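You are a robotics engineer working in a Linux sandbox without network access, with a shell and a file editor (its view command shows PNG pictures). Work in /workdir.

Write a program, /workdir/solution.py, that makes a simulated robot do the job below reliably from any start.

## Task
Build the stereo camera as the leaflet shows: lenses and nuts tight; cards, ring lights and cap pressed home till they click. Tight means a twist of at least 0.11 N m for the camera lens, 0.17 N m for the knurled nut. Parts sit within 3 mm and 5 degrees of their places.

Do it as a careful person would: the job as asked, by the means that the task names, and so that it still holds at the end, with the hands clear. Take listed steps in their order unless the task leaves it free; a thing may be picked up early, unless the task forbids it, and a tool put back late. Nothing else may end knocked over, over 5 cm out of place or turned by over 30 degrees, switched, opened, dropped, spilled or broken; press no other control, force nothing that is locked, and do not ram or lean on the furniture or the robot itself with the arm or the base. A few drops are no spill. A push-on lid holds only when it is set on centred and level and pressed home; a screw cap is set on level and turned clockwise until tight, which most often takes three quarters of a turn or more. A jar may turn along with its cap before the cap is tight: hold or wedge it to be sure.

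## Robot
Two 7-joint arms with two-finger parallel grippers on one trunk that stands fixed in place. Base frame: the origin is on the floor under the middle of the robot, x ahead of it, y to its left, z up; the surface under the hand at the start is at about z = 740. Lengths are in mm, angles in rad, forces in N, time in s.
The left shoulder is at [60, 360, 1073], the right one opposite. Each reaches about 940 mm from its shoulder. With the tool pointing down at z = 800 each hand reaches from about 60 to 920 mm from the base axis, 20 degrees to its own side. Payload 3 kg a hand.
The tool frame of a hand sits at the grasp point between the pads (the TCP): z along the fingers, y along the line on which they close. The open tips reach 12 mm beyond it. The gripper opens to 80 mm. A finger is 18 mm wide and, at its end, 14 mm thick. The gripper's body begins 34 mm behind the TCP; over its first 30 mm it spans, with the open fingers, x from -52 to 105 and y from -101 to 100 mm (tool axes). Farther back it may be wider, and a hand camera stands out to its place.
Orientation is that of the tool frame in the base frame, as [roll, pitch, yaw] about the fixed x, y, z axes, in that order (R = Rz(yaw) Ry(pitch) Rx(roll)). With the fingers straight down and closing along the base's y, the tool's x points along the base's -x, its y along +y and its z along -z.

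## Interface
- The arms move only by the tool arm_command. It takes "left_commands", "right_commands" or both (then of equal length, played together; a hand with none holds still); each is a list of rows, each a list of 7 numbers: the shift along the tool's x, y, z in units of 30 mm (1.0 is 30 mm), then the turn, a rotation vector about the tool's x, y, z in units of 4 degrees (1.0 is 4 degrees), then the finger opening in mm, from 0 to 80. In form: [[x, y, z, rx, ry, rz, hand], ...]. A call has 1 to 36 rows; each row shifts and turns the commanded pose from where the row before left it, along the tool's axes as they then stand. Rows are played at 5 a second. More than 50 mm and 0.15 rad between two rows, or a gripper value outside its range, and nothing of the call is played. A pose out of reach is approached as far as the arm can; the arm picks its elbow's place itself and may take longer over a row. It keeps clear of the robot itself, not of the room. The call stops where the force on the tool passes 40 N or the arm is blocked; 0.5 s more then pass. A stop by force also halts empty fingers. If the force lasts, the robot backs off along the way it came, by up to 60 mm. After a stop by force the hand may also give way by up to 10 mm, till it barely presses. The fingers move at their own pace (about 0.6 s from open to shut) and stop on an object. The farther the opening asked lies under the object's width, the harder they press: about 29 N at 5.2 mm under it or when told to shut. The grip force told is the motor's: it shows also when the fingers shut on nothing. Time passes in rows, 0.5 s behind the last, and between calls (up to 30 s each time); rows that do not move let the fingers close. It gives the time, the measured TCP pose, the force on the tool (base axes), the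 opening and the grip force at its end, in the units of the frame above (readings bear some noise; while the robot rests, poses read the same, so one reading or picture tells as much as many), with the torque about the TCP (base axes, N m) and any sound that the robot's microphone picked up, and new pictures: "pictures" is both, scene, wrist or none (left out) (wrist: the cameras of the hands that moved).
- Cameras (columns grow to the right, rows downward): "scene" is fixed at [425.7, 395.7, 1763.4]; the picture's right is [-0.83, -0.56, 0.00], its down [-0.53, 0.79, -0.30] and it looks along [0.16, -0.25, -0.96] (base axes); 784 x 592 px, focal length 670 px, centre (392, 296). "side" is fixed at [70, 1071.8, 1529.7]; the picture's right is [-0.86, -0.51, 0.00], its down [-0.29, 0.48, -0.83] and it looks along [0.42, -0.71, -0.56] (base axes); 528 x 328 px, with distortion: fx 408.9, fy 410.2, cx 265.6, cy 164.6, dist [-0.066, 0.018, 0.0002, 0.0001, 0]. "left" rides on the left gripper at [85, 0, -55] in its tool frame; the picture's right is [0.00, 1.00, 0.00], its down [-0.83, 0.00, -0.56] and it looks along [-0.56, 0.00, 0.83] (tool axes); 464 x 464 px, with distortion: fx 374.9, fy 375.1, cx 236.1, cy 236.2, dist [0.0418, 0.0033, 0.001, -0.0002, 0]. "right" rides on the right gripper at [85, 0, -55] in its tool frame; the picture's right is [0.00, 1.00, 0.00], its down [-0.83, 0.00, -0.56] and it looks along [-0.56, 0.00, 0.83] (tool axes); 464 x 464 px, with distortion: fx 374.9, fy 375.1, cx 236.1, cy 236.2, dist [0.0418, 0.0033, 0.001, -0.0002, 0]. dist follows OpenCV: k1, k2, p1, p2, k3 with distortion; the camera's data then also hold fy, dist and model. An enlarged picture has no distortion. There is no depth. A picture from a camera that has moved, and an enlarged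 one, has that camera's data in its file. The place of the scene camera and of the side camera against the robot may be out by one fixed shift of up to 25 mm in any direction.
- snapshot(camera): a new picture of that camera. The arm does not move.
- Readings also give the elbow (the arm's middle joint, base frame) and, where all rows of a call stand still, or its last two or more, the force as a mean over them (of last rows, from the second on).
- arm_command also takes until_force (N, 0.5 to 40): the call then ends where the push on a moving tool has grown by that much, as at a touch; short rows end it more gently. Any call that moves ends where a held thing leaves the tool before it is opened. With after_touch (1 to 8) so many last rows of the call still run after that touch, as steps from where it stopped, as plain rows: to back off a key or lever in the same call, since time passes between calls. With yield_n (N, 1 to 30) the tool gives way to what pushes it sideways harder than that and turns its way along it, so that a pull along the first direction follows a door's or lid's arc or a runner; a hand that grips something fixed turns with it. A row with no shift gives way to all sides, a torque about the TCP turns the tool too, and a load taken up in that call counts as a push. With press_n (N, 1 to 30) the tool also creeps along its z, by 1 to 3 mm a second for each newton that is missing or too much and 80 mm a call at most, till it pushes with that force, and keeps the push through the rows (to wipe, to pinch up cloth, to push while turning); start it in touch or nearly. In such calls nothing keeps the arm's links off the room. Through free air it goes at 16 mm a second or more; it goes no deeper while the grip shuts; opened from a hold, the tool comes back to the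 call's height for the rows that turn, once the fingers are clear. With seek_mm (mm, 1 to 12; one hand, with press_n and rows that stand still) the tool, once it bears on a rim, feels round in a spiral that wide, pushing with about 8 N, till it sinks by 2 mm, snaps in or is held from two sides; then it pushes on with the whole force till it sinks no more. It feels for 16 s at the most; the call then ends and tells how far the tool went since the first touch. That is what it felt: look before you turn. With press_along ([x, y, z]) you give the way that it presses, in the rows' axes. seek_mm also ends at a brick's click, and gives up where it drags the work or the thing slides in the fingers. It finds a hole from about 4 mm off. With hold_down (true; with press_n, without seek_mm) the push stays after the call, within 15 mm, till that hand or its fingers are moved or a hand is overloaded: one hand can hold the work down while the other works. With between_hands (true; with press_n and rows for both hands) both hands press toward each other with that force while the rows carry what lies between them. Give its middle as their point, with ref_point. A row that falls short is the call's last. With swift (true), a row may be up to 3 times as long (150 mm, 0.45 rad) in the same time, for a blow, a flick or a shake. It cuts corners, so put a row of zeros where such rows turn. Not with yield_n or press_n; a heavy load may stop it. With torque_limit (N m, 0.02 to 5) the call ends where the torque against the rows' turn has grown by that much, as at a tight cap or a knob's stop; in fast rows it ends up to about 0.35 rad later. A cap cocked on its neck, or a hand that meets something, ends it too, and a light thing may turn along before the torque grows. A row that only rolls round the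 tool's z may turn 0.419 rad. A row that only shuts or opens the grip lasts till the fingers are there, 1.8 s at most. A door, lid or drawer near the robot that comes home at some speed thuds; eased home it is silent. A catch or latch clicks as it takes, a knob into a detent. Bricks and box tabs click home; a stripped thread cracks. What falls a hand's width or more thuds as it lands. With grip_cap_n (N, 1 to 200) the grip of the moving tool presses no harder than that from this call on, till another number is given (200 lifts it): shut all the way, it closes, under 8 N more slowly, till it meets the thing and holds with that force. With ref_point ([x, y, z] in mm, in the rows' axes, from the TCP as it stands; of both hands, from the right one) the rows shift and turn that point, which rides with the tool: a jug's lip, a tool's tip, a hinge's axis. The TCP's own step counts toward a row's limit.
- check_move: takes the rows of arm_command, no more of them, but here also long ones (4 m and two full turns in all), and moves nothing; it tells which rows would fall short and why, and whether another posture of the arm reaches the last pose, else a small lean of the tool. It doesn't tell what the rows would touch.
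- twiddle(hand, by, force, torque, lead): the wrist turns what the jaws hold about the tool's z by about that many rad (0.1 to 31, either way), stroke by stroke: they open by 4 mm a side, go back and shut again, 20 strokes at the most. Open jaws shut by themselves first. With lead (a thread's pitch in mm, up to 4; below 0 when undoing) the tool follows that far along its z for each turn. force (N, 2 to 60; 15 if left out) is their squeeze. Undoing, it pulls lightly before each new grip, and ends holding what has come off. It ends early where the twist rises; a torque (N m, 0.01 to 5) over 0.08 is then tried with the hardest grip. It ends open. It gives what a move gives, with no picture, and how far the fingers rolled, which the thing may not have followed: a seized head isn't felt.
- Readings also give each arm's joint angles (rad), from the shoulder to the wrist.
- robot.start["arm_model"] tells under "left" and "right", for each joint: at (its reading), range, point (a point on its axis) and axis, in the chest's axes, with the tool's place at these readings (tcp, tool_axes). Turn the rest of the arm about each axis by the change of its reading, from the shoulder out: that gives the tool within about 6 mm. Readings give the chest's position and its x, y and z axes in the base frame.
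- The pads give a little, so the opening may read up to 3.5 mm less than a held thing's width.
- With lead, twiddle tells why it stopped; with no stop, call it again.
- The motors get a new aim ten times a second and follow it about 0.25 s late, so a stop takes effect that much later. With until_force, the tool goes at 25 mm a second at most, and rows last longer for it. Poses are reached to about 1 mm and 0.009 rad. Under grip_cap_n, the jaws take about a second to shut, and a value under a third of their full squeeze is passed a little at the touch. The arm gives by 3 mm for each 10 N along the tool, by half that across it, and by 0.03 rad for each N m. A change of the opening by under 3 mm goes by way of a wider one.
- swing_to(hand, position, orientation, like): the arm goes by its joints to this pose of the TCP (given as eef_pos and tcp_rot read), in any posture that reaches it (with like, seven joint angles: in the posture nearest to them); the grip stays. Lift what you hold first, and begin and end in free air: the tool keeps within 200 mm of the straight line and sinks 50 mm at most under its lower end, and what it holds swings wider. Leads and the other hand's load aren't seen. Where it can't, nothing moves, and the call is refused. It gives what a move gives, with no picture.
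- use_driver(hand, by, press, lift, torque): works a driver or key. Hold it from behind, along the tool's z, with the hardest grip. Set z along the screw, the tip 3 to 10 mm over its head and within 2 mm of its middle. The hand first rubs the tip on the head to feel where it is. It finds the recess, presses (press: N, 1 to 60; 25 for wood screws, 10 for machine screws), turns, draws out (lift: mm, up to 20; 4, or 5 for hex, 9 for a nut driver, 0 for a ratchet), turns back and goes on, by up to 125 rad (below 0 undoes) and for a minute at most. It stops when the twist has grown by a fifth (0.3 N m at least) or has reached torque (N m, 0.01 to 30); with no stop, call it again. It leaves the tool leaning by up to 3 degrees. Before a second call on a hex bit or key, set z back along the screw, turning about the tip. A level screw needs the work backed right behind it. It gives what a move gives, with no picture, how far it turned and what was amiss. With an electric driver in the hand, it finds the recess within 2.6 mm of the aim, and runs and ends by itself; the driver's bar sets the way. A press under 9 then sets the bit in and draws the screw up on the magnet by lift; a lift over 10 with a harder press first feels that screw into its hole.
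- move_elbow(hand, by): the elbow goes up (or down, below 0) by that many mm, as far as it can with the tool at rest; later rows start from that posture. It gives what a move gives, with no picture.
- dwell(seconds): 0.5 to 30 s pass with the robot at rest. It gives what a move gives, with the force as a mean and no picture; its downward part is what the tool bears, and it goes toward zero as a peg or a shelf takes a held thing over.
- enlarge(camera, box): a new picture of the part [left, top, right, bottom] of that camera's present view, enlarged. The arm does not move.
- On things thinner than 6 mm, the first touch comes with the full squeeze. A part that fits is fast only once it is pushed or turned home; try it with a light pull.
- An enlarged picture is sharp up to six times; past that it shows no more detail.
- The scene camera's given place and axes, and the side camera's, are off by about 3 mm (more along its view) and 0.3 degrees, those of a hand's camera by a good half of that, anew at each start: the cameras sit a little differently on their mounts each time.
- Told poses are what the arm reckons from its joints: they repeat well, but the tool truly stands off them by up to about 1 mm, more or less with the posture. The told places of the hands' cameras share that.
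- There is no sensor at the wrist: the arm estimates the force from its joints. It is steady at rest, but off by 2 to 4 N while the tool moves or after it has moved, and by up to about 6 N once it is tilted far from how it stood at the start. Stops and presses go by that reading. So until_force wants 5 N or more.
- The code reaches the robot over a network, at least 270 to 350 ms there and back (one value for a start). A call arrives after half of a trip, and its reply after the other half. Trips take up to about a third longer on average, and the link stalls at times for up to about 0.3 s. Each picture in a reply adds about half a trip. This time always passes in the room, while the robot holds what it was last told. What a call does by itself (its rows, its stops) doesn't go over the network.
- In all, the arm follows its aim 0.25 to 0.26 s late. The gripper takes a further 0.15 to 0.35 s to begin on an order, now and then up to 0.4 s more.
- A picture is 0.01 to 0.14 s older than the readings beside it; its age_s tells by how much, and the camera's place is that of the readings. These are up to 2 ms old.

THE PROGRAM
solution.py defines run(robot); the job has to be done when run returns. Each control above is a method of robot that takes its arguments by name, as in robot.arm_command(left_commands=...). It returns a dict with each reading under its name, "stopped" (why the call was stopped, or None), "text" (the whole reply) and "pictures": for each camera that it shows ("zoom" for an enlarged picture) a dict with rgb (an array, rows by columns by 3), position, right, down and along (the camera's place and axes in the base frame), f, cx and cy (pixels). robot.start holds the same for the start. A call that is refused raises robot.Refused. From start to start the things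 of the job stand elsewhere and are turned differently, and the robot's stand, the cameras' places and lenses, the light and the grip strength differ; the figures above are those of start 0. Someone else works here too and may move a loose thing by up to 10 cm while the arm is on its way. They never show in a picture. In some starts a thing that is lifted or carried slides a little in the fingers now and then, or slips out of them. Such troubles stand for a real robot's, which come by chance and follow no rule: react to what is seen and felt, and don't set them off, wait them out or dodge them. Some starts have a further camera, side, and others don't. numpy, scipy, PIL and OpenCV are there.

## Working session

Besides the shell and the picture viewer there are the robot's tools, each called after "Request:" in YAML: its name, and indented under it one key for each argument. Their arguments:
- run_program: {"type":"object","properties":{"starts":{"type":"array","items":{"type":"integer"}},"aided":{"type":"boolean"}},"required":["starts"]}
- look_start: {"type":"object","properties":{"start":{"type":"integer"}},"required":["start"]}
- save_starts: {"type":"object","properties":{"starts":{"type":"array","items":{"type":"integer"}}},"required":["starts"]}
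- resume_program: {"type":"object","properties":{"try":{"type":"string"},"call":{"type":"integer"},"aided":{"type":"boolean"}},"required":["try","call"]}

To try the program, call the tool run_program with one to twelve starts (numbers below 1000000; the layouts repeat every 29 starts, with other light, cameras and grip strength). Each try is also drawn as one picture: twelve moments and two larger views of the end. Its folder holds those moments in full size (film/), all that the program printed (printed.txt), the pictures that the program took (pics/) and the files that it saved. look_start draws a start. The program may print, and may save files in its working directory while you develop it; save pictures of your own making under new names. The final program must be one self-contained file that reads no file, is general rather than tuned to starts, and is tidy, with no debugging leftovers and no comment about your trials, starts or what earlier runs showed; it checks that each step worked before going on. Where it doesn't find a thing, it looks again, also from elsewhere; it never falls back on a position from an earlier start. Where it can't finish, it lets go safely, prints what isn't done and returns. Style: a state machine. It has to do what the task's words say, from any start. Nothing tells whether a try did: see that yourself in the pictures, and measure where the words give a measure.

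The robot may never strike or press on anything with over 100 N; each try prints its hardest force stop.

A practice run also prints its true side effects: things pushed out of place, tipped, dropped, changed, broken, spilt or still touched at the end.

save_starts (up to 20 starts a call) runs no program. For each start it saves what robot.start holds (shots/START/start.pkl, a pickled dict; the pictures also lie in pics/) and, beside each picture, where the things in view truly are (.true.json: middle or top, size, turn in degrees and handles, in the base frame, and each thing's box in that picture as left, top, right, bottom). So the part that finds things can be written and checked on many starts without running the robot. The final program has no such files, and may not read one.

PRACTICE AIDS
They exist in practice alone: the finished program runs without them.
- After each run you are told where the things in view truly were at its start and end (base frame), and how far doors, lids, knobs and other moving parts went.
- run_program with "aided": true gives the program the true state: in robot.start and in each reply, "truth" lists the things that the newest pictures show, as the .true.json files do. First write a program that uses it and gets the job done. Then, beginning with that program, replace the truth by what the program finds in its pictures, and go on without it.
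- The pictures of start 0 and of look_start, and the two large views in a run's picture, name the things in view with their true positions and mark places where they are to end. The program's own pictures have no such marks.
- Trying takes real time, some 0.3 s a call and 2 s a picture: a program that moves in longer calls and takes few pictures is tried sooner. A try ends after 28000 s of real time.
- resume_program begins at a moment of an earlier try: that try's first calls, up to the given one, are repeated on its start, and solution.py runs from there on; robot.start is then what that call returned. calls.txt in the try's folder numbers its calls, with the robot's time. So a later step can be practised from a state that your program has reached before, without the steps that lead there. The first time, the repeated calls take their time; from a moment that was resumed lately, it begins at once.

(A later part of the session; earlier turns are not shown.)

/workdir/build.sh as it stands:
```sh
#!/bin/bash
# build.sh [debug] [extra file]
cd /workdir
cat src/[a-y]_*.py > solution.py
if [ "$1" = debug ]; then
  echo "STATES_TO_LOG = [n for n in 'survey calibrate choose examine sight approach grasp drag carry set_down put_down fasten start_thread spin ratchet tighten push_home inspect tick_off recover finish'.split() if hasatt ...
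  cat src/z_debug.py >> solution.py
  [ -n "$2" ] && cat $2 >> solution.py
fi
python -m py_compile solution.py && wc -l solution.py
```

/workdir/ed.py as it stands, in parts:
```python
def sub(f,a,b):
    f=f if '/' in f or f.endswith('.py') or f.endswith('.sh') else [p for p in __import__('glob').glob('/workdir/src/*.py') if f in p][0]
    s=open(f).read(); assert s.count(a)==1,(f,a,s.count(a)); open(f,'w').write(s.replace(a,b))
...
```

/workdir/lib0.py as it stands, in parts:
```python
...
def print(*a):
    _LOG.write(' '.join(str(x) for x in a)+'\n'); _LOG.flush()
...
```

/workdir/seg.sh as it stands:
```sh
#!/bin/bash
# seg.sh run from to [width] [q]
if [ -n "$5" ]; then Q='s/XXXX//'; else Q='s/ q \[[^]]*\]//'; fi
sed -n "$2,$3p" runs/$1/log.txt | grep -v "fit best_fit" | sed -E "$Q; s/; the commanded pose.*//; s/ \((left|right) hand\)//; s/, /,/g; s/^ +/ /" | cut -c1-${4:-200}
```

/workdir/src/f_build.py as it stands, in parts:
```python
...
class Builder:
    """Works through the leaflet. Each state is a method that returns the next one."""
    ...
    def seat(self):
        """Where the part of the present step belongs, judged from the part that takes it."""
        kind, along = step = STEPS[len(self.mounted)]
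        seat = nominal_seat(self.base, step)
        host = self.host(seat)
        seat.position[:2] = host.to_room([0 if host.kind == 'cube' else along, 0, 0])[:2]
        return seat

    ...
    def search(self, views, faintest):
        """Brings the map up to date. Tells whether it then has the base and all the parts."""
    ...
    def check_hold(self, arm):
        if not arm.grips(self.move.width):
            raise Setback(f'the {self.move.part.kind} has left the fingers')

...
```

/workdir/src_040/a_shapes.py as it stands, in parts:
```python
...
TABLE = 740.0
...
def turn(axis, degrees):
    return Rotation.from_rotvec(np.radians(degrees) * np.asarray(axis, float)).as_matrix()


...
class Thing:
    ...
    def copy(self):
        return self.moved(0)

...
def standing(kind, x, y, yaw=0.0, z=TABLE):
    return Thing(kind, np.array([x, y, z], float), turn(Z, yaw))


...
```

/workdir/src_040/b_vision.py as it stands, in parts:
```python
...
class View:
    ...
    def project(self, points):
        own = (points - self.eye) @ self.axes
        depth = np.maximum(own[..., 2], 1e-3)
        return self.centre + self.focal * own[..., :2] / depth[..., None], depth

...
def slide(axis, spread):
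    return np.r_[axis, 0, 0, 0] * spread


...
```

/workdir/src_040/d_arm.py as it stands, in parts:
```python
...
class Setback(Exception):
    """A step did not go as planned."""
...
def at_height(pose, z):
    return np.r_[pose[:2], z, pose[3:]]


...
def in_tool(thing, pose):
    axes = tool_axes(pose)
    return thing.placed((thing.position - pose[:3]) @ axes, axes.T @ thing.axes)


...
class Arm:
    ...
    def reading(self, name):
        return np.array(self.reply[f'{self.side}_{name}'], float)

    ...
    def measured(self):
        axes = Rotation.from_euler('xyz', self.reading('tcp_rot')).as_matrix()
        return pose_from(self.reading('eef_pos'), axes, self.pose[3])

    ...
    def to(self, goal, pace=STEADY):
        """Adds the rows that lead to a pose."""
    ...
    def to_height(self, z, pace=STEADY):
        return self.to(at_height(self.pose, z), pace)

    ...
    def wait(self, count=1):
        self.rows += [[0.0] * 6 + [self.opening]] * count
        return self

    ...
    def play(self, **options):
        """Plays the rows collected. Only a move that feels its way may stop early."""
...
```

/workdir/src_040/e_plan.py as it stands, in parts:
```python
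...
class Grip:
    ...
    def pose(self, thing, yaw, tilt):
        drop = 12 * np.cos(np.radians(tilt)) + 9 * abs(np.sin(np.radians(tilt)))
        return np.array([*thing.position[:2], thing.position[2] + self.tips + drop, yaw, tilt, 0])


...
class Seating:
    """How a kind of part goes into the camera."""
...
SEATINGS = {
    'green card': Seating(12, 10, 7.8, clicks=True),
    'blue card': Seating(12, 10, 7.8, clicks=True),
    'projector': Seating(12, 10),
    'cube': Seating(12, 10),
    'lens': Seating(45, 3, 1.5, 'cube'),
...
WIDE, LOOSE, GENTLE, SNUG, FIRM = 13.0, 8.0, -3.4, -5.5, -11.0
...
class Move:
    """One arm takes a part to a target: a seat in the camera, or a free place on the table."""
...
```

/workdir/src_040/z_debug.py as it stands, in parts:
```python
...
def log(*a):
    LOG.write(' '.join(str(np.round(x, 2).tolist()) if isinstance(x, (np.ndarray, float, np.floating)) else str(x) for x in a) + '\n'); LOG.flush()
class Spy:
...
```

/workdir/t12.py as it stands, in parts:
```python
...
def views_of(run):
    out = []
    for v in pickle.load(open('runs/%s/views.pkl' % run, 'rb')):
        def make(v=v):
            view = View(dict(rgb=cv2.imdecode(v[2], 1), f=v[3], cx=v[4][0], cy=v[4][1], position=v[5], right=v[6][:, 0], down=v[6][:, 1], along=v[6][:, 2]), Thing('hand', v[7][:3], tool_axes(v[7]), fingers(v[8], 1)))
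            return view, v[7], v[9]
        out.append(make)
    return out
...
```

View /workdir/v/a.png

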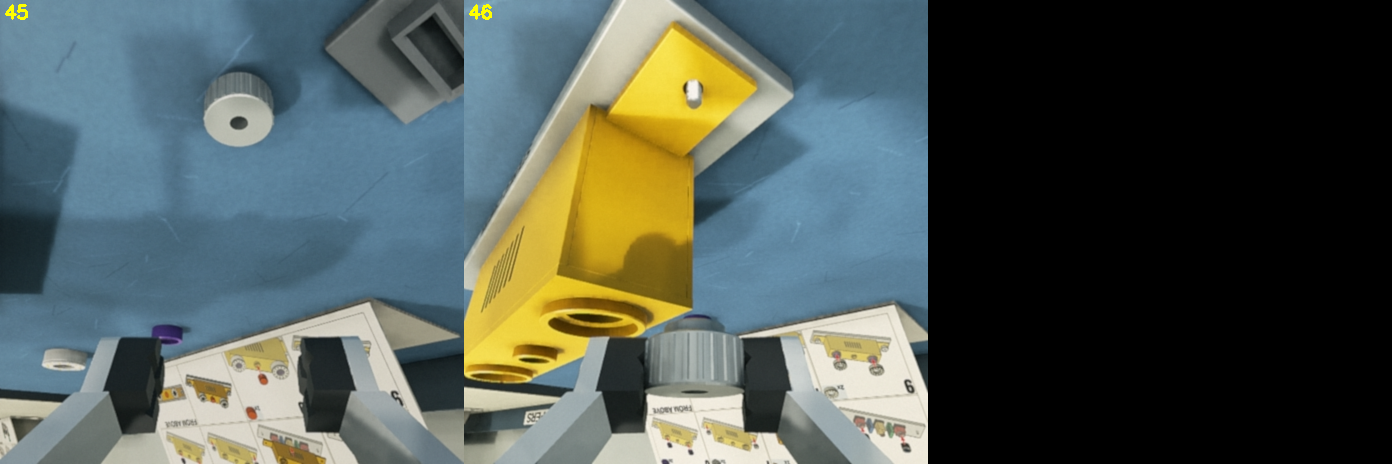

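```bash
cd /workdir; cat > x_nut.py <<'E'
def run(robot):
    b = Builder(Spy(robot))
    arm = b.arms[0]
    arm.opening = 24.2 + FIRM
    def show():
        r = robot.snapshot(camera='left')
        print(arm.measured.round(2), [t for t in r['truth'] if t['name'] in ('knurled nut', 'camera base')])
    show()
    c = arm.measured
    for ring in (1.0, 2.0, 3.0):
        for a in range(0, 360, 45):
            p = c + slide(turn(Z, a) @ X, ring)
            arm.to(at_height(p, arm.pose[2])).wait(2).play(press_n=3)
            print(ring, a, (arm.measured - c)[:3].round(2), arm.reading('wrist_force'))
            if arm.measured[2] < c[2] - 1.0:
                show(); return
    show()
E
./build.sh debug x_nut.py
```

```text
2562 solution.py
```

Request:
resume_program:
  try: "040_start157"
  call: 195
  aided: true

```text
start 157: the program ran to its end; ended at 549 s after 18 calls; force stops 0; side effects: sc nut1 is still touched; picture: runs/042_start157/film.png
truly, at the start (base frame, mm): camera base middle [603.0, 144.0, 752.0], turned -78.0 degrees; camera cube middle [730.0, 557.0, 759.0], turned -139.0 degrees; camera cube middle [620.0, 529.0, 759.0], turned 55.0 degrees; pattern projector middle [790.0, 507.0, 771.0], turned -126.0 degrees; camera hood middle [737.0, 93.0, 782.0], turned -98.0 degrees; lens filter middle [601.0, -304.0, 747.0], turned 175.0 degrees; lens filter middle [837.0, 59.0, 747.0], turned -157.0 degrees; image card middle [725.0, 410.0, 769.0], turned -90.0 degrees; power card middle [725.0, 470.0, 769.0], turned -90.0 degrees; camera lens middle [699.0, -150.0, 755.0], turned -83.0 degrees; camera lens middle [748.0, -235.0, 755.0], turned -31.0 degrees; knurled nut middle [474.0, 140.0, 748.0], turned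 129.0 degrees; ring light middle [792.0, -130.0, 749.0], turned -115.0 degrees; knurled nut middle [691.0, 351.0, 748.0], turned -178.0 degrees; ring light middle [511.0, -119.0, 749.0], turned 92.0 degrees; projector cap middle [484.0, 51.0, 747.0], turned 50.0 degrees
truly, at the end (base frame, mm): camera base middle [602.0, 142.0, 752.0], turned -78.0 degrees; pattern projector middle [602.0, 143.0, 783.0], turned 102.0 degrees; camera hood middle [602.0, 143.0, 794.0], turned -78.0 degrees; lens filter middle [601.0, -304.0, 747.0], turned 175.0 degrees; lens filter middle [837.0, 59.0, 747.0], turned -157.0 degrees; camera lens middle [587.0, 216.0, 801.0], turned -15.0 degrees; camera lens middle [618.0, 69.0, 801.0], turned 38.0 degrees; knurled nut middle [474.0, 140.0, 748.0], turned 129.0 degrees; ring light middle [792.0, -130.0, 749.0], turned -115.0 degrees; knurled nut middle [574.0, 279.0, 771.0], turned -178.0 degrees; ring light middle [511.0, -119.0, 749.0], turned 92.0 degrees; projector cap middle [484.0, 51.0, 747.0], turned 50.0 degrees
[ 5.718e+02  2.812e+02  7.809e+02 -4.045e+01 -2.561e+01 -2.900e-01] [{'name': 'camera base', 'centre': [602.0, 143.0, 752.0], 'size': [320.0, 75.0, 25.0], 'yaw': -78.0, 'tilt': 0, 'foot_top_z': [740.0, 765.0]}, {'name': 'knurled nut', 'centre': [474.0, 140.0, 748.0], 'size': [25.0, 25.0, 16.0], 'yaw': 129.0, 'tilt': 0, 'foot_top_z': [740.0, 756.0]}, {'name': 'knurled nut', 'centre': [571.0, 282.0, 773.0], 'size': [25.0, 25.0, 16.0], 'yaw': -169.0, 'tilt': 1, 'foot_top_z': [765.0, 781.0]}]
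1.0 0 [ 0.6 -0.1 -0.1] [-0.7  0.   1.7]
1.0 45 [ 0.9  0.4 -0.1] [-1.7 -1.7  2.1]
1.0 90 [ 0.   0.9 -0.2] [ 2.  -0.9  2.4]
1.0 135 [-0.2  0.9 -0.2] [ 1.1 -0.6  2.9]
1.0 180 [-1.1  0.7  0. ] [ 2.2 -1.1  2.8]
1.0 225 [-1.1 -0.1 -0.2] [-0.2  0.5  3.7]
1.0 270 [ 0.  -0.5 -0.1] [-1.2  0.1  2.7]
1.0 315 [ 0.1 -0.5 -0.1] [-0.6  0.2  3. ]
2.0 0 [ 1.4  0.  -0.1] [-2.1 -0.2  2.5]
2.0 45 [ 1.2  1.4 -0.2] [-0.1 -0.7  2.1]
2.0 90 [ 0.8  1.7 -0.2] [-0.3 -0.3  4.6]
2.0 135 [-1.1  1.7 -0.3] [0.6 1.3 3. ]
2.0 180 [-1.8  0.3  0. ] [-0.7 -0.1  3.5]
2.0 225 [-2.5 -1.5  0. ] [-1.3 -0.2  1.8]
2.0 270 [-0.3 -1.6 -0.2] [-1.5 -0.3  5.3]
2.0 315 [ 0.8 -1.1 -2.2] [-1.3 -0.8  0.2]
[ 5.726e+02  2.801e+02  7.787e+02 -4.052e+01 -2.561e+01 -1.900e-01] [{'name': 'camera base', 'centre': [602.0, 142.0, 752.0], 'size': [320.0, 75.0, 25.0], 'yaw': -78.0, 'tilt': 0, 'foot_top_z': [740.0, 765.0]}, {'name': 'knurled nut', 'centre': [474.0, 140.0, 748.0], 'size': [25.0, 25.0, 16.0], 'yaw': 129.0, 'tilt': 0, 'foot_top_z': [740.0, 756.0]}, {'name': 'knurled nut', 'centre': [574.0, 279.0, 771.0], 'size': [25.0, 25.0, 16.0], 'yaw': -178.0, 'tilt': 0, 'foot_top_z': [763.0, 779.0]}]
```

```bash
cd /workdir; cat > t41.py <<'E'
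import glob,re,sys
import numpy as np
out=[]
for f in sorted(sum([glob.glob(f'/workdir/runs/{r}_*/log.txt') for r in sys.argv[1:]],[])):
    L=open(f).read().split('\n'); kind=None; pick=None
    for i,l in enumerate(L):
        if l.startswith('   plan'): kind=l.split()[2] if ' step ' in l else None
        if "'grip_': 200" in l: pick=eval(re.search(r'\} (\[[^\]]*\])',l).group(1))[2]
        if l.startswith('== set_down') and kind=='nut':
            j=i-1
            while not L[j].startswith('   look'): j-=1
            look=np.array(eval(L[j][L[j].index('['):]))
            a=np.radians(look[3]); R=np.array([[np.cos(a),np.sin(a)],[-np.sin(a),np.cos(a)]])
            fits=[(float(re.search(r'score (\S+)',x).group(1)),np.array(eval(re.search(r' at (\[[^\]]*\])',x).group(1))),np.array(eval(re.search(r'moved (\[[^\]]*\])',x).group(1)))) for x in L[j:i] if 'best_fit nut' in x]
            h=[0,.1]+[.15,.25]*3
            if not fits: continue
            k=max(range(min(len(fits),8)),key=lambda k:fits[k][0]-h[k])
            load=R@(fits[k][1][:2]-look[:2])
            st=[x for x in L[j:i] if 'locate_stud' in x]
            if not st: continue
            ss=float(re.search(r'score (\S+)',st[0]).group(1)); sm=R@np.array(eval(re.search(r'moved (\[[^\]]*\])',st[0]).group(1)))[:2]*(ss>.6)
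            j=i+1; z=None
            while not L[j].startswith(('==','!!')):
                m=re.search(r"\{'until': 6\} (\[[^\]]*\])",L[j])
                if m: z=eval(m.group(1))[2]
                j+=1
            if z: out.append((z-pick,f.split('/')[-2],k,fits[k][0],load,fits[0][2][2],ss,sm))
out.sort(key=lambda r:-r[0])
for r in out[:22]: print('%.1f %s k%d s%.2f load %s z0 %.1f stud %.2f %s  net %s'%(r[0],r[1],r[2],r[3],r[4].round(1),r[5],r[6],r[7].round(1),(r[7]-r[4]).round(1)))
rest=out[22:]
for n,x in (('load',[r[4] for r in rest]),('stud',[r[7] for r in rest]),('net',[r[7]-r[4] for r in rest])): print(n,len(x),np.mean(x,0).round(2),np.std(x,0).round(2),np.abs(x).max(0).round(1))
print([ (r[1],r[4].round(1).tolist(),r[7].round(1).tolist()) for r in rest if abs(r[7]-r[4]).max()>1.8])
E
python t41.py 031 036 037 038 039 040
```

```text
25.3 037_start123 k0 s0.43 load [0.2 0. ] z0 0.4 stud 0.96 [-1.3  0.8]  net [-1.5  0.7]
25.2 037_start124 k0 s0.53 load [ 0.2 -0.2] z0 0.2 stud 1.00 [-0.9  0.4]  net [-1.1  0.6]
25.0 036_start115 k0 s0.20 load [ 0.1 -0.2] z0 0.1 stud 0.92 [-1.   0.5]  net [-1.1  0.7]
24.9 040_start161 k0 s0.66 load [0.2 0.2] z0 0.3 stud 0.88 [-1.1  0.2]  net [-1.3  0. ]
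24.8 037_start129 k0 s0.76 load [ 0.3 -0. ] z0 0.6 stud 0.92 [-1.4  0.5]  net [-1.7  0.5]
24.7 036_start118 k0 s0.67 load [0.1 0.4] z0 0.3 stud 0.88 [-1.1  0.4]  net [-1.2  0. ]
24.7 040_start155 k0 s0.63 load [ 0.2 -0.2] z0 0.4 stud 1.00 [-1.1  0.3]  net [-1.2  0.5]
24.6 036_start118 k0 s0.60 load [-0.   0.2] z0 0.3 stud 1.00 [-1.2  0.4]  net [-1.2  0.1]
24.6 040_start162 k1 s0.67 load [0.8 0.2] z0 0.4 stud 1.00 [-0.8  0.3]  net [-1.6  0.2]
24.6 040_start164 k0 s0.72 load [0.4 0.4] z0 0.5 stud 1.00 [-1.1  0.4]  net [-1.5  0.1]
24.3 038_start133 k1 s0.50 load [ 0.8 -0. ] z0 0.3 stud 1.00 [-1.   0.4]  net [-1.9  0.4]
24.2 036_start115 k1 s0.57 load [-0.7 -0.1] z0 -0.2 stud 1.00 [-0.9  0.5]  net [-0.2  0.6]
24.2 040_start157 k1 s0.76 load [ 1.3 -0. ] z0 0.6 stud 0.84 [-1.5  0.4]  net [-2.8  0.4]
24.1 038_start136 k0 s0.69 load [0.4 0.4] z0 0.5 stud 1.00 [-0.9  0.5]  net [-1.3  0.1]
24.0 038_start134 k0 s0.38 load [0.1 0. ] z0 0.3 stud 1.00 [-1.3  0.7]  net [-1.4  0.7]
23.7 037_start120 k0 s0.39 load [ 0.  -0.1] z0 0.2 stud 1.00 [-1.2  1. ]  net [-1.2  1.1]
23.7 037_start126 k1 s0.50 load [-0.6  0.1] z0 -0.4 stud 0.92 [-1.4  1. ]  net [-0.8  0.9]
23.3 036_start111 k0 s0.35 load [0.1 0.1] z0 0.1 stud 1.00 [-1.   0.5]  net [-1.1  0.5]
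23.3 036_start112 k0 s0.69 load [-0.1  0. ] z0 -0.3 stud 0.96 [-1.1  0.6]  net [-1.   0.5]
23.2 037_start121 k0 s0.65 load [ 0.4 -0.1] z0 0.5 stud 0.80 [-1.4  0.1]  net [-1.8  0.3]
23.2 039_start143 k0 s0.49 load [0.2 0. ] z0 0.2 stud 0.96 [-1.4  1. ]  net [-1.6  1. ]
23.2 036_start110 k0 s0.42 load [-0.  0.] z0 0.0 stud 1.00 [-1.3  0.9]  net [-1.3  0.8]
load 95 [0.18 0.03] [0.22 0.14] [1.  0.4]
stud 95 [-1.13  0.55] [0.25 0.34] [1.7 1.3]
net 95 [-1.32  0.52] [0.32 0.37] [2.5 1.4]
[('040_start157', [0.4, -0.0], [-1.6, 0.5]), ('037_start128', [1.0, 0.1], [-1.5, 0.4]), ('039_start146', [0.1, 0.1], [-1.7, 1.2]), ('039_start152', [0.9, -0.1], [-1.3, 0.9]), ('037_start125', [1.0, 0.0], [-1.3, 0.8]), ('039_start152', [0.8, -0.3], [-1.1, 0.4])]
```

```bash
cd /workdir; cat > t42.py <<'E'
import glob,re,sys
import numpy as np
out=[]
at=lambda x:(np.array(eval(re.search(r' at (\[[^\]]*\])',x).group(1))),float(re.search(r' at \[[^\]]*\] (\S+)',x).group(1)))
for f in sorted(sum([glob.glob(f'/workdir/runs/{r}_*/log.txt') for r in sys.argv[1:]],[])):
    L=open(f).read().split('\n'); state=None; top=None; look=None; side=None
    for i,l in enumerate(L):
        if l.startswith('== '): state=l.split()[1]
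        if l.startswith('   plan'): side=l.split()[1]
        if l.startswith('   look'): look=np.array(eval(l[l.index('['):]))
        if 'locate_assembly base' in l:
            if state=='sight': top=at(l); topside=side
            last=at(l)
        if 'locate_stud' in l and top is not None:
            st=at(l)[0][:2]
            a=np.radians(look[3]); R=np.array([[np.cos(a),np.sin(a)],[-np.sin(a),np.cos(a)]])
            def stud(b):
                d=140*np.array([np.cos(np.radians(b[1])),np.sin(np.radians(b[1]))])
                return min((b[0][:2]+d,b[0][:2]-d),key=lambda p:np.linalg.norm(p-st))
            ref=stud(top); outw=R@(ref-top[0][:2])/140
            if np.linalg.norm(ref-st)<6: out.append((*(R@(stud(last)-ref)),*(R@(st-ref)),side==topside,last[0][2]-740,*outw))
            top=None
out=np.array(out)
for m in (out[:,4]==1,out[:,4]==0): print(m.sum(),'median',np.median(out[m],0).round(2),'std',out[m].std(0).round(2))
E
python t42.py 031 036 037 038 039 040
cat > t43.py <<'E'
from t12 import *
V=views_of('040_start157'); v=V[46]()[0]
im=cv2.resize(v.rgb[60:130,195:265,::-1],None,fx=10,fy=10,interpolation=cv2.INTER_CUBIC)
for c,col in (((574.1,279.3),(0,0,255)),((573.26,280.54),(0,160,0))):
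    for z in (757,764.5):
        P=np.array([[c[0]+3*np.cos(a),c[1]+3*np.sin(a),z] for a in np.linspace(0,6.3,30)])
        px=v.project(P); px=px[0] if isinstance(px,tuple) else px
        cv2.polylines(im,[((px[:,:2]-[195,60]+.5)*10).astype(np.int32)],True,col,1)
cv2.imwrite('v/a.png',im)
E
sed -n 1,60p src/b_vision.py; cat t12.py | head -30
```

```text
35 median [ 0.76 -0.29 -0.31  0.01  1.   -0.16 -0.79  0.62] std [0.36 0.57 0.41 0.62 0.   0.12 0.   0.  ]
23 median [ 0.44 -0.25 -0.51  0.06  0.   -0.13 -0.79  0.61] std [0.59 0.66 0.55 0.61 0.   0.16 0.   0.  ]


# ---------------------------------------------------------------------------------------------
# Fitting shapes to pictures
# ---------------------------------------------------------------------------------------------

def log_colour(rgb):
    return np.log(np.asarray(rgb, np.float32) + 12)


TONES = log_colour(list(PALETTE.values()))


class View:
    """A picture without distortion, and where it was taken from."""

    def __init__(self, picture, hand=None, mount=np.zeros(6)):
        self.rgb = np.ascontiguousarray(picture['rgb'], np.uint8)
        self.tones = log_colour(cv2.GaussianBlur(self.rgb.astype(np.float32), (0, 0), 0.8))
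        self.focal = float(picture['f'])
        self.centre = np.array([picture['cx'], picture['cy']], float)
        self.eye = np.array(picture['position'], float)
        self.axes = np.array([picture['right'], picture['down'], picture['along']], float).T
        self.hand = hand
        self.remount(mount)

    def remount(self, error):
        """Corrects the camera's place by a shift and a turn in its own axes."""
        self.eye = self.eye + self.axes @ error[:3]
        self.axes = self.axes @ Rotation.from_rotvec(error[3:]).as_matrix()

    def project(self, points):
        own = (points - self.eye) @ self.axes
        depth = np.maximum(own[..., 2], 1e-3)
        return self.centre + self.focal * own[..., :2] / depth[..., None], depth

    def rays(self, pixels):
        flat = (np.atleast_2d(pixels) - self.centre) / self.focal
        return np.c_[flat, np.ones(len(flat))] @ self.axes.T + 1e-9

    def on_level(self, pixels, z):
        rays = self.rays(pixels)
        return self.eye + rays * ((z - self.eye[2]) / np.minimum(rays[:, 2:], -1e-3))

    def inside(self, pixels, border=0.0):
        size = np.array(self.rgb.shape[1::-1])
        return ((pixels >= border) & (pixels <= size - 1 - border)).all(-1)

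    def render(self, pixels, things):
        """The colour and the depth that the models give at these pixels."""
        rays = self.rays(pixels)
        depth = np.where(rays[:, 2] < 0, (TABLE - self.eye[2]) / rays[:, 2], 1e6)
        colour = np.zeros(len(rays), int)
        for thing in things + ([self.hand] if self.hand else []):
            eye, own = thing.to_own(self.eye), rays @ thing.axes
            near = np.flatnonzero((thing.bounds.hit(eye, own) < depth)
                                  | (thing.bounds.distance(eye[None]) < 0))
            for solid in thing.solids if len(near) else ():
                hit = solid.hit(eye, own[near])
                front = hit < depth[near]
from dev import *
import re, ast, types
def views_of(run):
    out = []
    for v in pickle.load(open('runs/%s/views.pkl' % run, 'rb')):
        def make(v=v):
            view = View(dict(rgb=cv2.imdecode(v[2], 1), f=v[3], cx=v[4][0], cy=v[4][1], position=v[5], right=v[6][:, 0], down=v[6][:, 1], along=v[6][:, 2]), Thing('hand', v[7][:3], tool_axes(v[7]), fingers(v[8], 1)))
            return view, v[7], v[9]
        out.append(make)
    return out
vec = lambda p, l: np.array(ast.literal_eval(re.search(p + r' (\[.*?\])', l).group(1)))
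if __name__ == '__main__':
  stats = {}
  for run in sys.argv[1:]:
    V = views_of(run); L = open('runs/%s/log.txt' % run).read().split('\n')
    for i, l in enumerate(L):
        if l.startswith('   plan'): plan = l
        if 'grip_\': 200' in l: pickz = ast.literal_eval(re.search(r'\} (\[.*?\])', l).group(1))[2]
        if 'fit measure_load' in l and L[i-1].startswith('   look') and 'truth' in l and 'tumble' not in plan:
            view, pose, T = V[int(L[i-1].split()[1])]()
            kind = re.search(r'measure_load (.*?) 1 score', l).group(1)
            at = vec(' at', l) - vec('moved', l); yaw = float(re.search(r'\] (\S+) truth', l).group(1))
            at[2] -= pickz - ast.literal_eval(re.search(r'(\[.*?\])', plan).group(1))[2]
            t = vec('truth', l); foot = float(l.split()[-1])
            arm = types.SimpleNamespace(pose=pose, measured=pose, held=standing(kind, *at[:2], yaw, at[2]), load=None)
            b = types.SimpleNamespace(scene=[from_truth(x) for x in T if x['name'] in NAME and x['centre'] != t.tolist() and x['tilt'] < 3])
            got = []
            def spy(*a, _f=best_fit, **k):
                r = _f(*a, **k); got.append(r[0]); return r
            real, globals()['best_fit'] = best_fit, spy
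```

```bash
cd /workdir; cp src_040/f_build.py src/f_build.py; python - <<'E'
from ed import sub
sub('f_build','''        """Moves a nut's seat to where the stud itself shows, since the hood has some play."""
''','''        """Moves a nut's seat toward where the stud itself shows, since the hood has some play."""
''')
sub('f_build','''            seat.position = stud.position
''','''            seat.position = (seat.position + stud.position) / 2
''')
sub('f_build','radius = (2 + self.move.retries)','radius = (2.5 + self.move.retries)')
sub('f_build','''        self.check_hold(arm)
        move.target.position[:2] = arm.held.position[:2]
''','''        self.check_hold(arm)
        if move.part.kind == 'nut' and not move.is_resumed:
            seating = SEATINGS['nut']
            if arm.held.position[2] - TABLE - seating.height - thread.travel > seating.entered:
                arm.to(at_height(start, arm.pose[2]), (5, 8)).play(press_n=3)
                raise Setback('the nut rides on the end of its stud')
        move.target.position[:2] = arm.held.position[:2]
''')
sub('e_plan',"'nut': Seating(17, 2, 1.2)","'nut': Seating(17, 2, 0.9)")
E
diff -r src src_040; cat > x_nut.py <<'E'
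def run(robot):
    b = Builder(Spy(robot))
    arm = b.arms[0]
    arm.opening = 24.2 + FIRM
    pose = arm.measured
    held = standing('nut', pose[0], pose[1], 0, pose[2] - 756.6 + TABLE)
    arm.load = in_tool(held, pose)
    target = standing('nut', pose[0], pose[1], 0, TABLE + 17)
    b.base = standing('base', 603, 142.3, -78.1)
    b.move = Move(arm, 24.2, standing('nut', 0, 0, 0, TABLE), pose, target, pose.copy(), 0, is_step=True)
    state = b.start_thread
    while state.__name__ != 'inspect':
        try:
            state = state()
        except Setback as e:
            print(e)
            if not arm.load or b.move.retries > 1: break
            b.move.retries += 1
            arm.to_height(arm.pose[2] + 30, (5, 2)).play()
            state = b.set_down
    arm.play()
E
./build.sh debug x_nut.py
```

```text
diff -r src/e_plan.py src_040/e_plan.py
62c62
<     'nut': Seating(17, 2, 0.9),
---
>     'nut': Seating(17, 2, 1.2),
diff -r src/f_build.py src_040/f_build.py
171c171
<         """Moves a nut's seat toward where the stud itself shows, since the hood has some play."""
---
>         """Moves a nut's seat to where the stud itself shows, since the hood has some play."""
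174c174
<             seat.position = (seat.position + stud.position) / 2
---
>             seat.position = stud.position
478c478
<                 radius = (2.5 + self.move.retries) * np.sin(phase)
---
>                 radius = (2 + self.move.retries) * np.sin(phase)
543,547d542
<         if move.part.kind == 'nut' and not move.is_resumed:
<             seating = SEATINGS['nut']
<             if arm.held.position[2] - TABLE - seating.height - thread.travel > seating.entered:
<                 arm.to(at_height(start, arm.pose[2]), (5, 8)).play(press_n=3)
<                 raise Setback('the nut rides on the end of its stud')
2559 solution.py
```

Request:
resume_program:
  try: "040_start157"
  call: 195

```text
start 157: the program ran to its end; ended at 670 s after 33 calls; force stops 0; side effects: none; picture: runs/043_start157/film.png
truly, at the start (base frame, mm): camera base middle [603.0, 144.0, 752.0], turned -78.0 degrees; camera cube middle [730.0, 557.0, 759.0], turned -139.0 degrees; camera cube middle [620.0, 529.0, 759.0], turned 55.0 degrees; pattern projector middle [790.0, 507.0, 771.0], turned -126.0 degrees; camera hood middle [737.0, 93.0, 782.0], turned -98.0 degrees; lens filter middle [601.0, -304.0, 747.0], turned 175.0 degrees; lens filter middle [837.0, 59.0, 747.0], turned -157.0 degrees; image card middle [725.0, 410.0, 769.0], turned -90.0 degrees; power card middle [725.0, 470.0, 769.0], turned -90.0 degrees; camera lens middle [699.0, -150.0, 755.0], turned -83.0 degrees; camera lens middle [748.0, -235.0, 755.0], turned -31.0 degrees; knurled nut middle [474.0, 140.0, 748.0], turned 129.0 degrees; ring light middle [792.0, -130.0, 749.0], turned -115.0 degrees; knurled nut middle [691.0, 351.0, 748.0], turned -178.0 degrees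; ring light middle [511.0, -119.0, 749.0], turned 92.0 degrees; projector cap middle [484.0, 51.0, 747.0], turned 50.0 degrees
truly, at the end (base frame, mm): camera base middle [602.0, 144.0, 752.0], turned -78.0 degrees; pattern projector middle [602.0, 144.0, 783.0], turned 102.0 degrees; camera hood middle [602.0, 145.0, 794.0], turned -78.0 degrees; lens filter middle [601.0, -304.0, 747.0], turned 175.0 degrees; lens filter middle [837.0, 59.0, 747.0], turned -157.0 degrees; camera lens middle [587.0, 217.0, 801.0], turned -15.0 degrees; camera lens middle [618.0, 71.0, 801.0], turned 37.0 degrees; knurled nut middle [474.0, 140.0, 748.0], turned 129.0 degrees; ring light middle [792.0, -130.0, 749.0], turned -115.0 degrees; knurled nut middle [574.0, 281.0, 765.0], turned 151.0 degrees; ring light middle [511.0, -119.0, 749.0], turned 92.0 degrees; projector cap middle [484.0, 51.0, 747.0], turned 50.0 degrees
the nut rides on the end of its stud
```

```bash
cd /workdir; ./seg.sh 043_start157 1 60 200; export OMP_NUM_THREADS=1; awk 'length>100' src/[a-y]_*.py; ./build.sh debug; timeout 400 python fake.py 2 drop:3,move:filter 2>&1 | tail -8
```

```text
== start_thread 525.3 0
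 . 1 528.5 l 12 {'press': 4} [571.6,281.7,780.8] F [-0.1,-2.1,4.2] Tz -0.06 w 24.0 27.3 
 . 2 531.3 l 10 {'press': 3} [571.1,281.4,780.7] F [0.1,-2.6,2.4] Tz 0.02 w 24.0 27.2 
!! start_thread Setback the nut rides on the end of its stud 
 . 3 533.3 l 6  [571.4,281.8,809.4] F [-0.7,-1.5,-0.8] Tz -0.06 w 24.0 27.1 
== set_down 533.3 0
 . 4 534.5 l 2  [571.7,281.4,805.6] F [0.6,-2.0,0.3] Tz 0.03 w 24.0 27.1 
 . 5 535.5 l 1  [571.7,281.5,805.7] F [0.2,-0.8,-0.1] Tz 0.01 w 24.0 26.9 
 . 6 537.2 l 4 {'until': 9} [571.6,281.3,787.2] F [-0.4,-0.6,-0.4] Tz -0.08 w 24.0 26.8 
 . 7 539.4 l 8 {'until': 6} [571.9,281.2,780.8] F [-0.2,0.3,0.9] Tz -0.11 w 24.0 26.7 ["stopped in row 7: force
 . 8 541.0 l 4 {'until': 12} [571.9,281.0,780.6] F [-1.5,0.4,0.8] Tz -0.11 w 24.0 27.2 ["stopped in row 4: force
 . 9 548.4 l 33 {'press': 3} [572.7,280.8,778.9] F [-1.1,-0.4,2.9] Tz -0.11 w 23.7 26.1 
== fasten 548.4 0
== start_thread 548.4 0
 . 10 551.6 l 12 {'press': 4} [573.6,281.0,778.7] F [0.6,-4.3,3.7] Tz -0.09 w 23.7 26.2 
 . 11 553.3 l 2  [573.6,281.0,778.6] F [-0.9,-0.9,-0.8] Tz 0.02 w 31.7 0.0 
== ratchet 553.3 0
 . 12 563.1 l 33  [574.0,281.7,779.4] F [3.2,0.2,0.7] Tz -0.1 w 24.3 13.6 
 . 13 572.5 l 33  [574.0,281.2,779.3] F [3.2,-2.4,-0.4] Tz -0.08 w 24.6 13.9 
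 . 14 581.5 l 33  [574.5,281.7,779.8] F [0.7,-2.5,3.3] Tz -0.01 w 24.0 13.8 
 . 15 591.1 l 33  [573.7,281.3,779.3] F [2.4,-2.4,0.1] Tz -0.21 w 24.6 13.3 
 . 16 600.8 l 33  [574.1,281.7,779.6] F [0.6,-1.5,0.9] Tz -0.05 w 24.0 13.6 
 . 17 610.8 l 33  [573.9,281.2,778.7] F [4.1,-3.6,0.8] Tz -0.04 w 24.6 13.3 
 . 18 620.4 l 33  [573.7,281.0,779.3] F [2.2,-1.7,0.3] Tz -0.1 w 24.0 13.7 
 . 19 630.6 l 33  [573.9,281.0,778.6] F [0.7,-3.2,1.8] Tz -0.09 w 24.6 14.6 
 . 20 640.6 l 33  [573.9,281.1,778.5] F [1.2,-0.6,1.2] Tz -0.2 w 24.0 13.6 
== tighten 640.6 0
 . 21 642.8 l 6  [573.3,281.1,776.0] F [0.0,-0.5,-1.0] Tz -0.03 w 31.7 0.0 
 . 22 644.5 l 2 {'grip_': 31} [573.2,280.9,776.2] F [-1.1,-0.9,0.4] Tz -0.02 w 24.0 27.8 
 . 23 648.3 l 15 {'torqu': 0.17} [573.4,281.0,776.2] F [-0.8,0.1,-0.2] Tz -0.14 w 24.0 28.1 
 . 24 652.1 l 15  [574.1,281.5,776.1] F [0.7,-2.2,0.7] Tz -0.09 w 23.7 28.1 
 . 25 654.3 l 6  [573.3,281.2,775.8] F [-1.1,-0.7,0.5] Tz -0.01 w 32.6 0.1 
 . 26 655.9 l 2 {'grip_': 31} [573.1,280.9,776.0] F [-0.6,0.1,-0.5] Tz -0.12 w 24.0 28.2 
 . 27 657.1 l 15 {'torqu': 0.17} [573.4,280.5,775.9] F [0.5,-0.6,2.0] Tz -0.11 w 24.0 28.0 ['stopped in row 3: the torque grew by the amount asked
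 . 28 660.0 l 10  [573.5,280.9,775.9] F [-0.7,-0.8,0.1] Tz 0.32 w 23.7 27.8 
 . 29 661.9 l 4  [573.2,280.8,776.3] F [-0.1,-1.1,-0.5] Tz -0.03 w 32.6 0.0 
 . 30 663.5 l 2 {'grip_': 31} [573.0,281.3,776.5] F [-2.1,-2.6,-1.3] Tz 0.03 w 23.7 27.8 
 . 31 664.9 l 15 {'torqu': 0.17} [573.2,281.2,776.5] F [-0.8,-0.1,1.2] Tz -0.19 w 23.7 27.9 ['stopped in row 3: the torque grew by the amount asked
 . 32 667.7 l 10  [573.4,281.6,776.3] F [2.5,-2.1,-1.1] Tz 0.24 w 23.7 28.1 
 . 33 669.9 l 5  [573.0,281.4,799.9] F [-0.1,-1.1,-1.0] Tz -0.09 w 32.6 0.1 
2538 solution.py
Setback: the projector has left the fingers
Setback: the filter is not where it was thought to be
seated 15 t 920.5000000000417
```

```bash
cd /workdir; cp -r src src_044; ./build.sh; cp solution.py solution_044.py; sed -n 1,40p solution.py; grep -n -i -E "truth|open\(|pickle|start ?[0-9]|trial[s ]|debug|log\(|earlier|TODO" solution.py; grep -n "print(" solution.py; python -m pyflakes solution.py 2>&1 | head
```

```text
2460 solution.py
"""Builds the stereo camera of the leaflet.

The hand cameras find every part by its colour and then fit a model of its shape to the edges in
the picture. A planner picks hand, wrist turn and lean for each part so that the hand stays clear
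of everything else, and a state machine works through the leaflet, checking each step.
Lengths are in mm, angles in degrees and forces in N, all in the robot's base frame.
"""
from collections import Counter
from contextlib import suppress
from dataclasses import dataclass
from functools import lru_cache, partial
from itertools import product

import cv2
import numpy as np
from scipy.spatial.transform import Rotation

# ---------------------------------------------------------------------------------------------
# Shapes
# ---------------------------------------------------------------------------------------------

TABLE = 740.0
X, Y, Z = np.eye(3)

PALETTE = {
    'table': (80, 128, 165), 'hand': (0, 0, 0), 'grey': (190, 194, 190), 'white': (225, 226, 215),
    'slate': (115, 120, 120), 'black': (32, 36, 40), 'red': (205, 38, 36), 'wine': (80, 32, 36),
    'gold': (190, 160, 65), 'yellow': (230, 186, 34), 'orange': (228, 102, 30),
    'green': (48, 150, 76), 'blue': (42, 100, 195), 'navy': (36, 52, 98),
    'purple': (112, 72, 185), 'smoke': (50, 44, 66), 'rust': (150, 68, 18),
}
COLOURS = list(PALETTE)


def unit(vector):
    return vector / np.maximum(np.linalg.norm(vector, axis=-1, keepdims=True), 1e-9)


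def turn(axis, degrees):
    return Rotation.from_rotvec(np.radians(degrees) * np.asarray(axis, float)).as_matrix()
281:    return np.log(np.asarray(rgb, np.float32) + 12)
469:def best_fit(views, group, scene, trials, focus=None):
472:    for twist, ways, handicap in trials:
1956:        trials = [(level, on_table(self.base, 4, 1), 0), (level, on_table(self.base, 10, 3), 0.05)]
1957:        _, group = best_fit([view], self.assembly, rest, trials, seat.position)
1985:        trials = [trial(0, 0, 0.8, 0.4, 0.3, 0), trial(0, 0, 2, 0.7, 2, 0.1)]
1987:            trials += [trial(drop, 0, 1, 2.5, 3, 0.15), trial(drop, 0, 1.5, 2.5, 6, 0.25)]
1989:            trials += [trial(0, swing, 2, 2, 3, 0.15) for swing in (-18, -9, 9, 18)]
1990:        score, (part,) = best_fit([view], [part], self.scene, trials)
1850:                print(f'Setback: {trouble}')
1854:            print(f'Not done: {kind}')
2150:                print(f'A {part.kind} has been knocked out of its seat')
python3.13: No module named pyflakes
```

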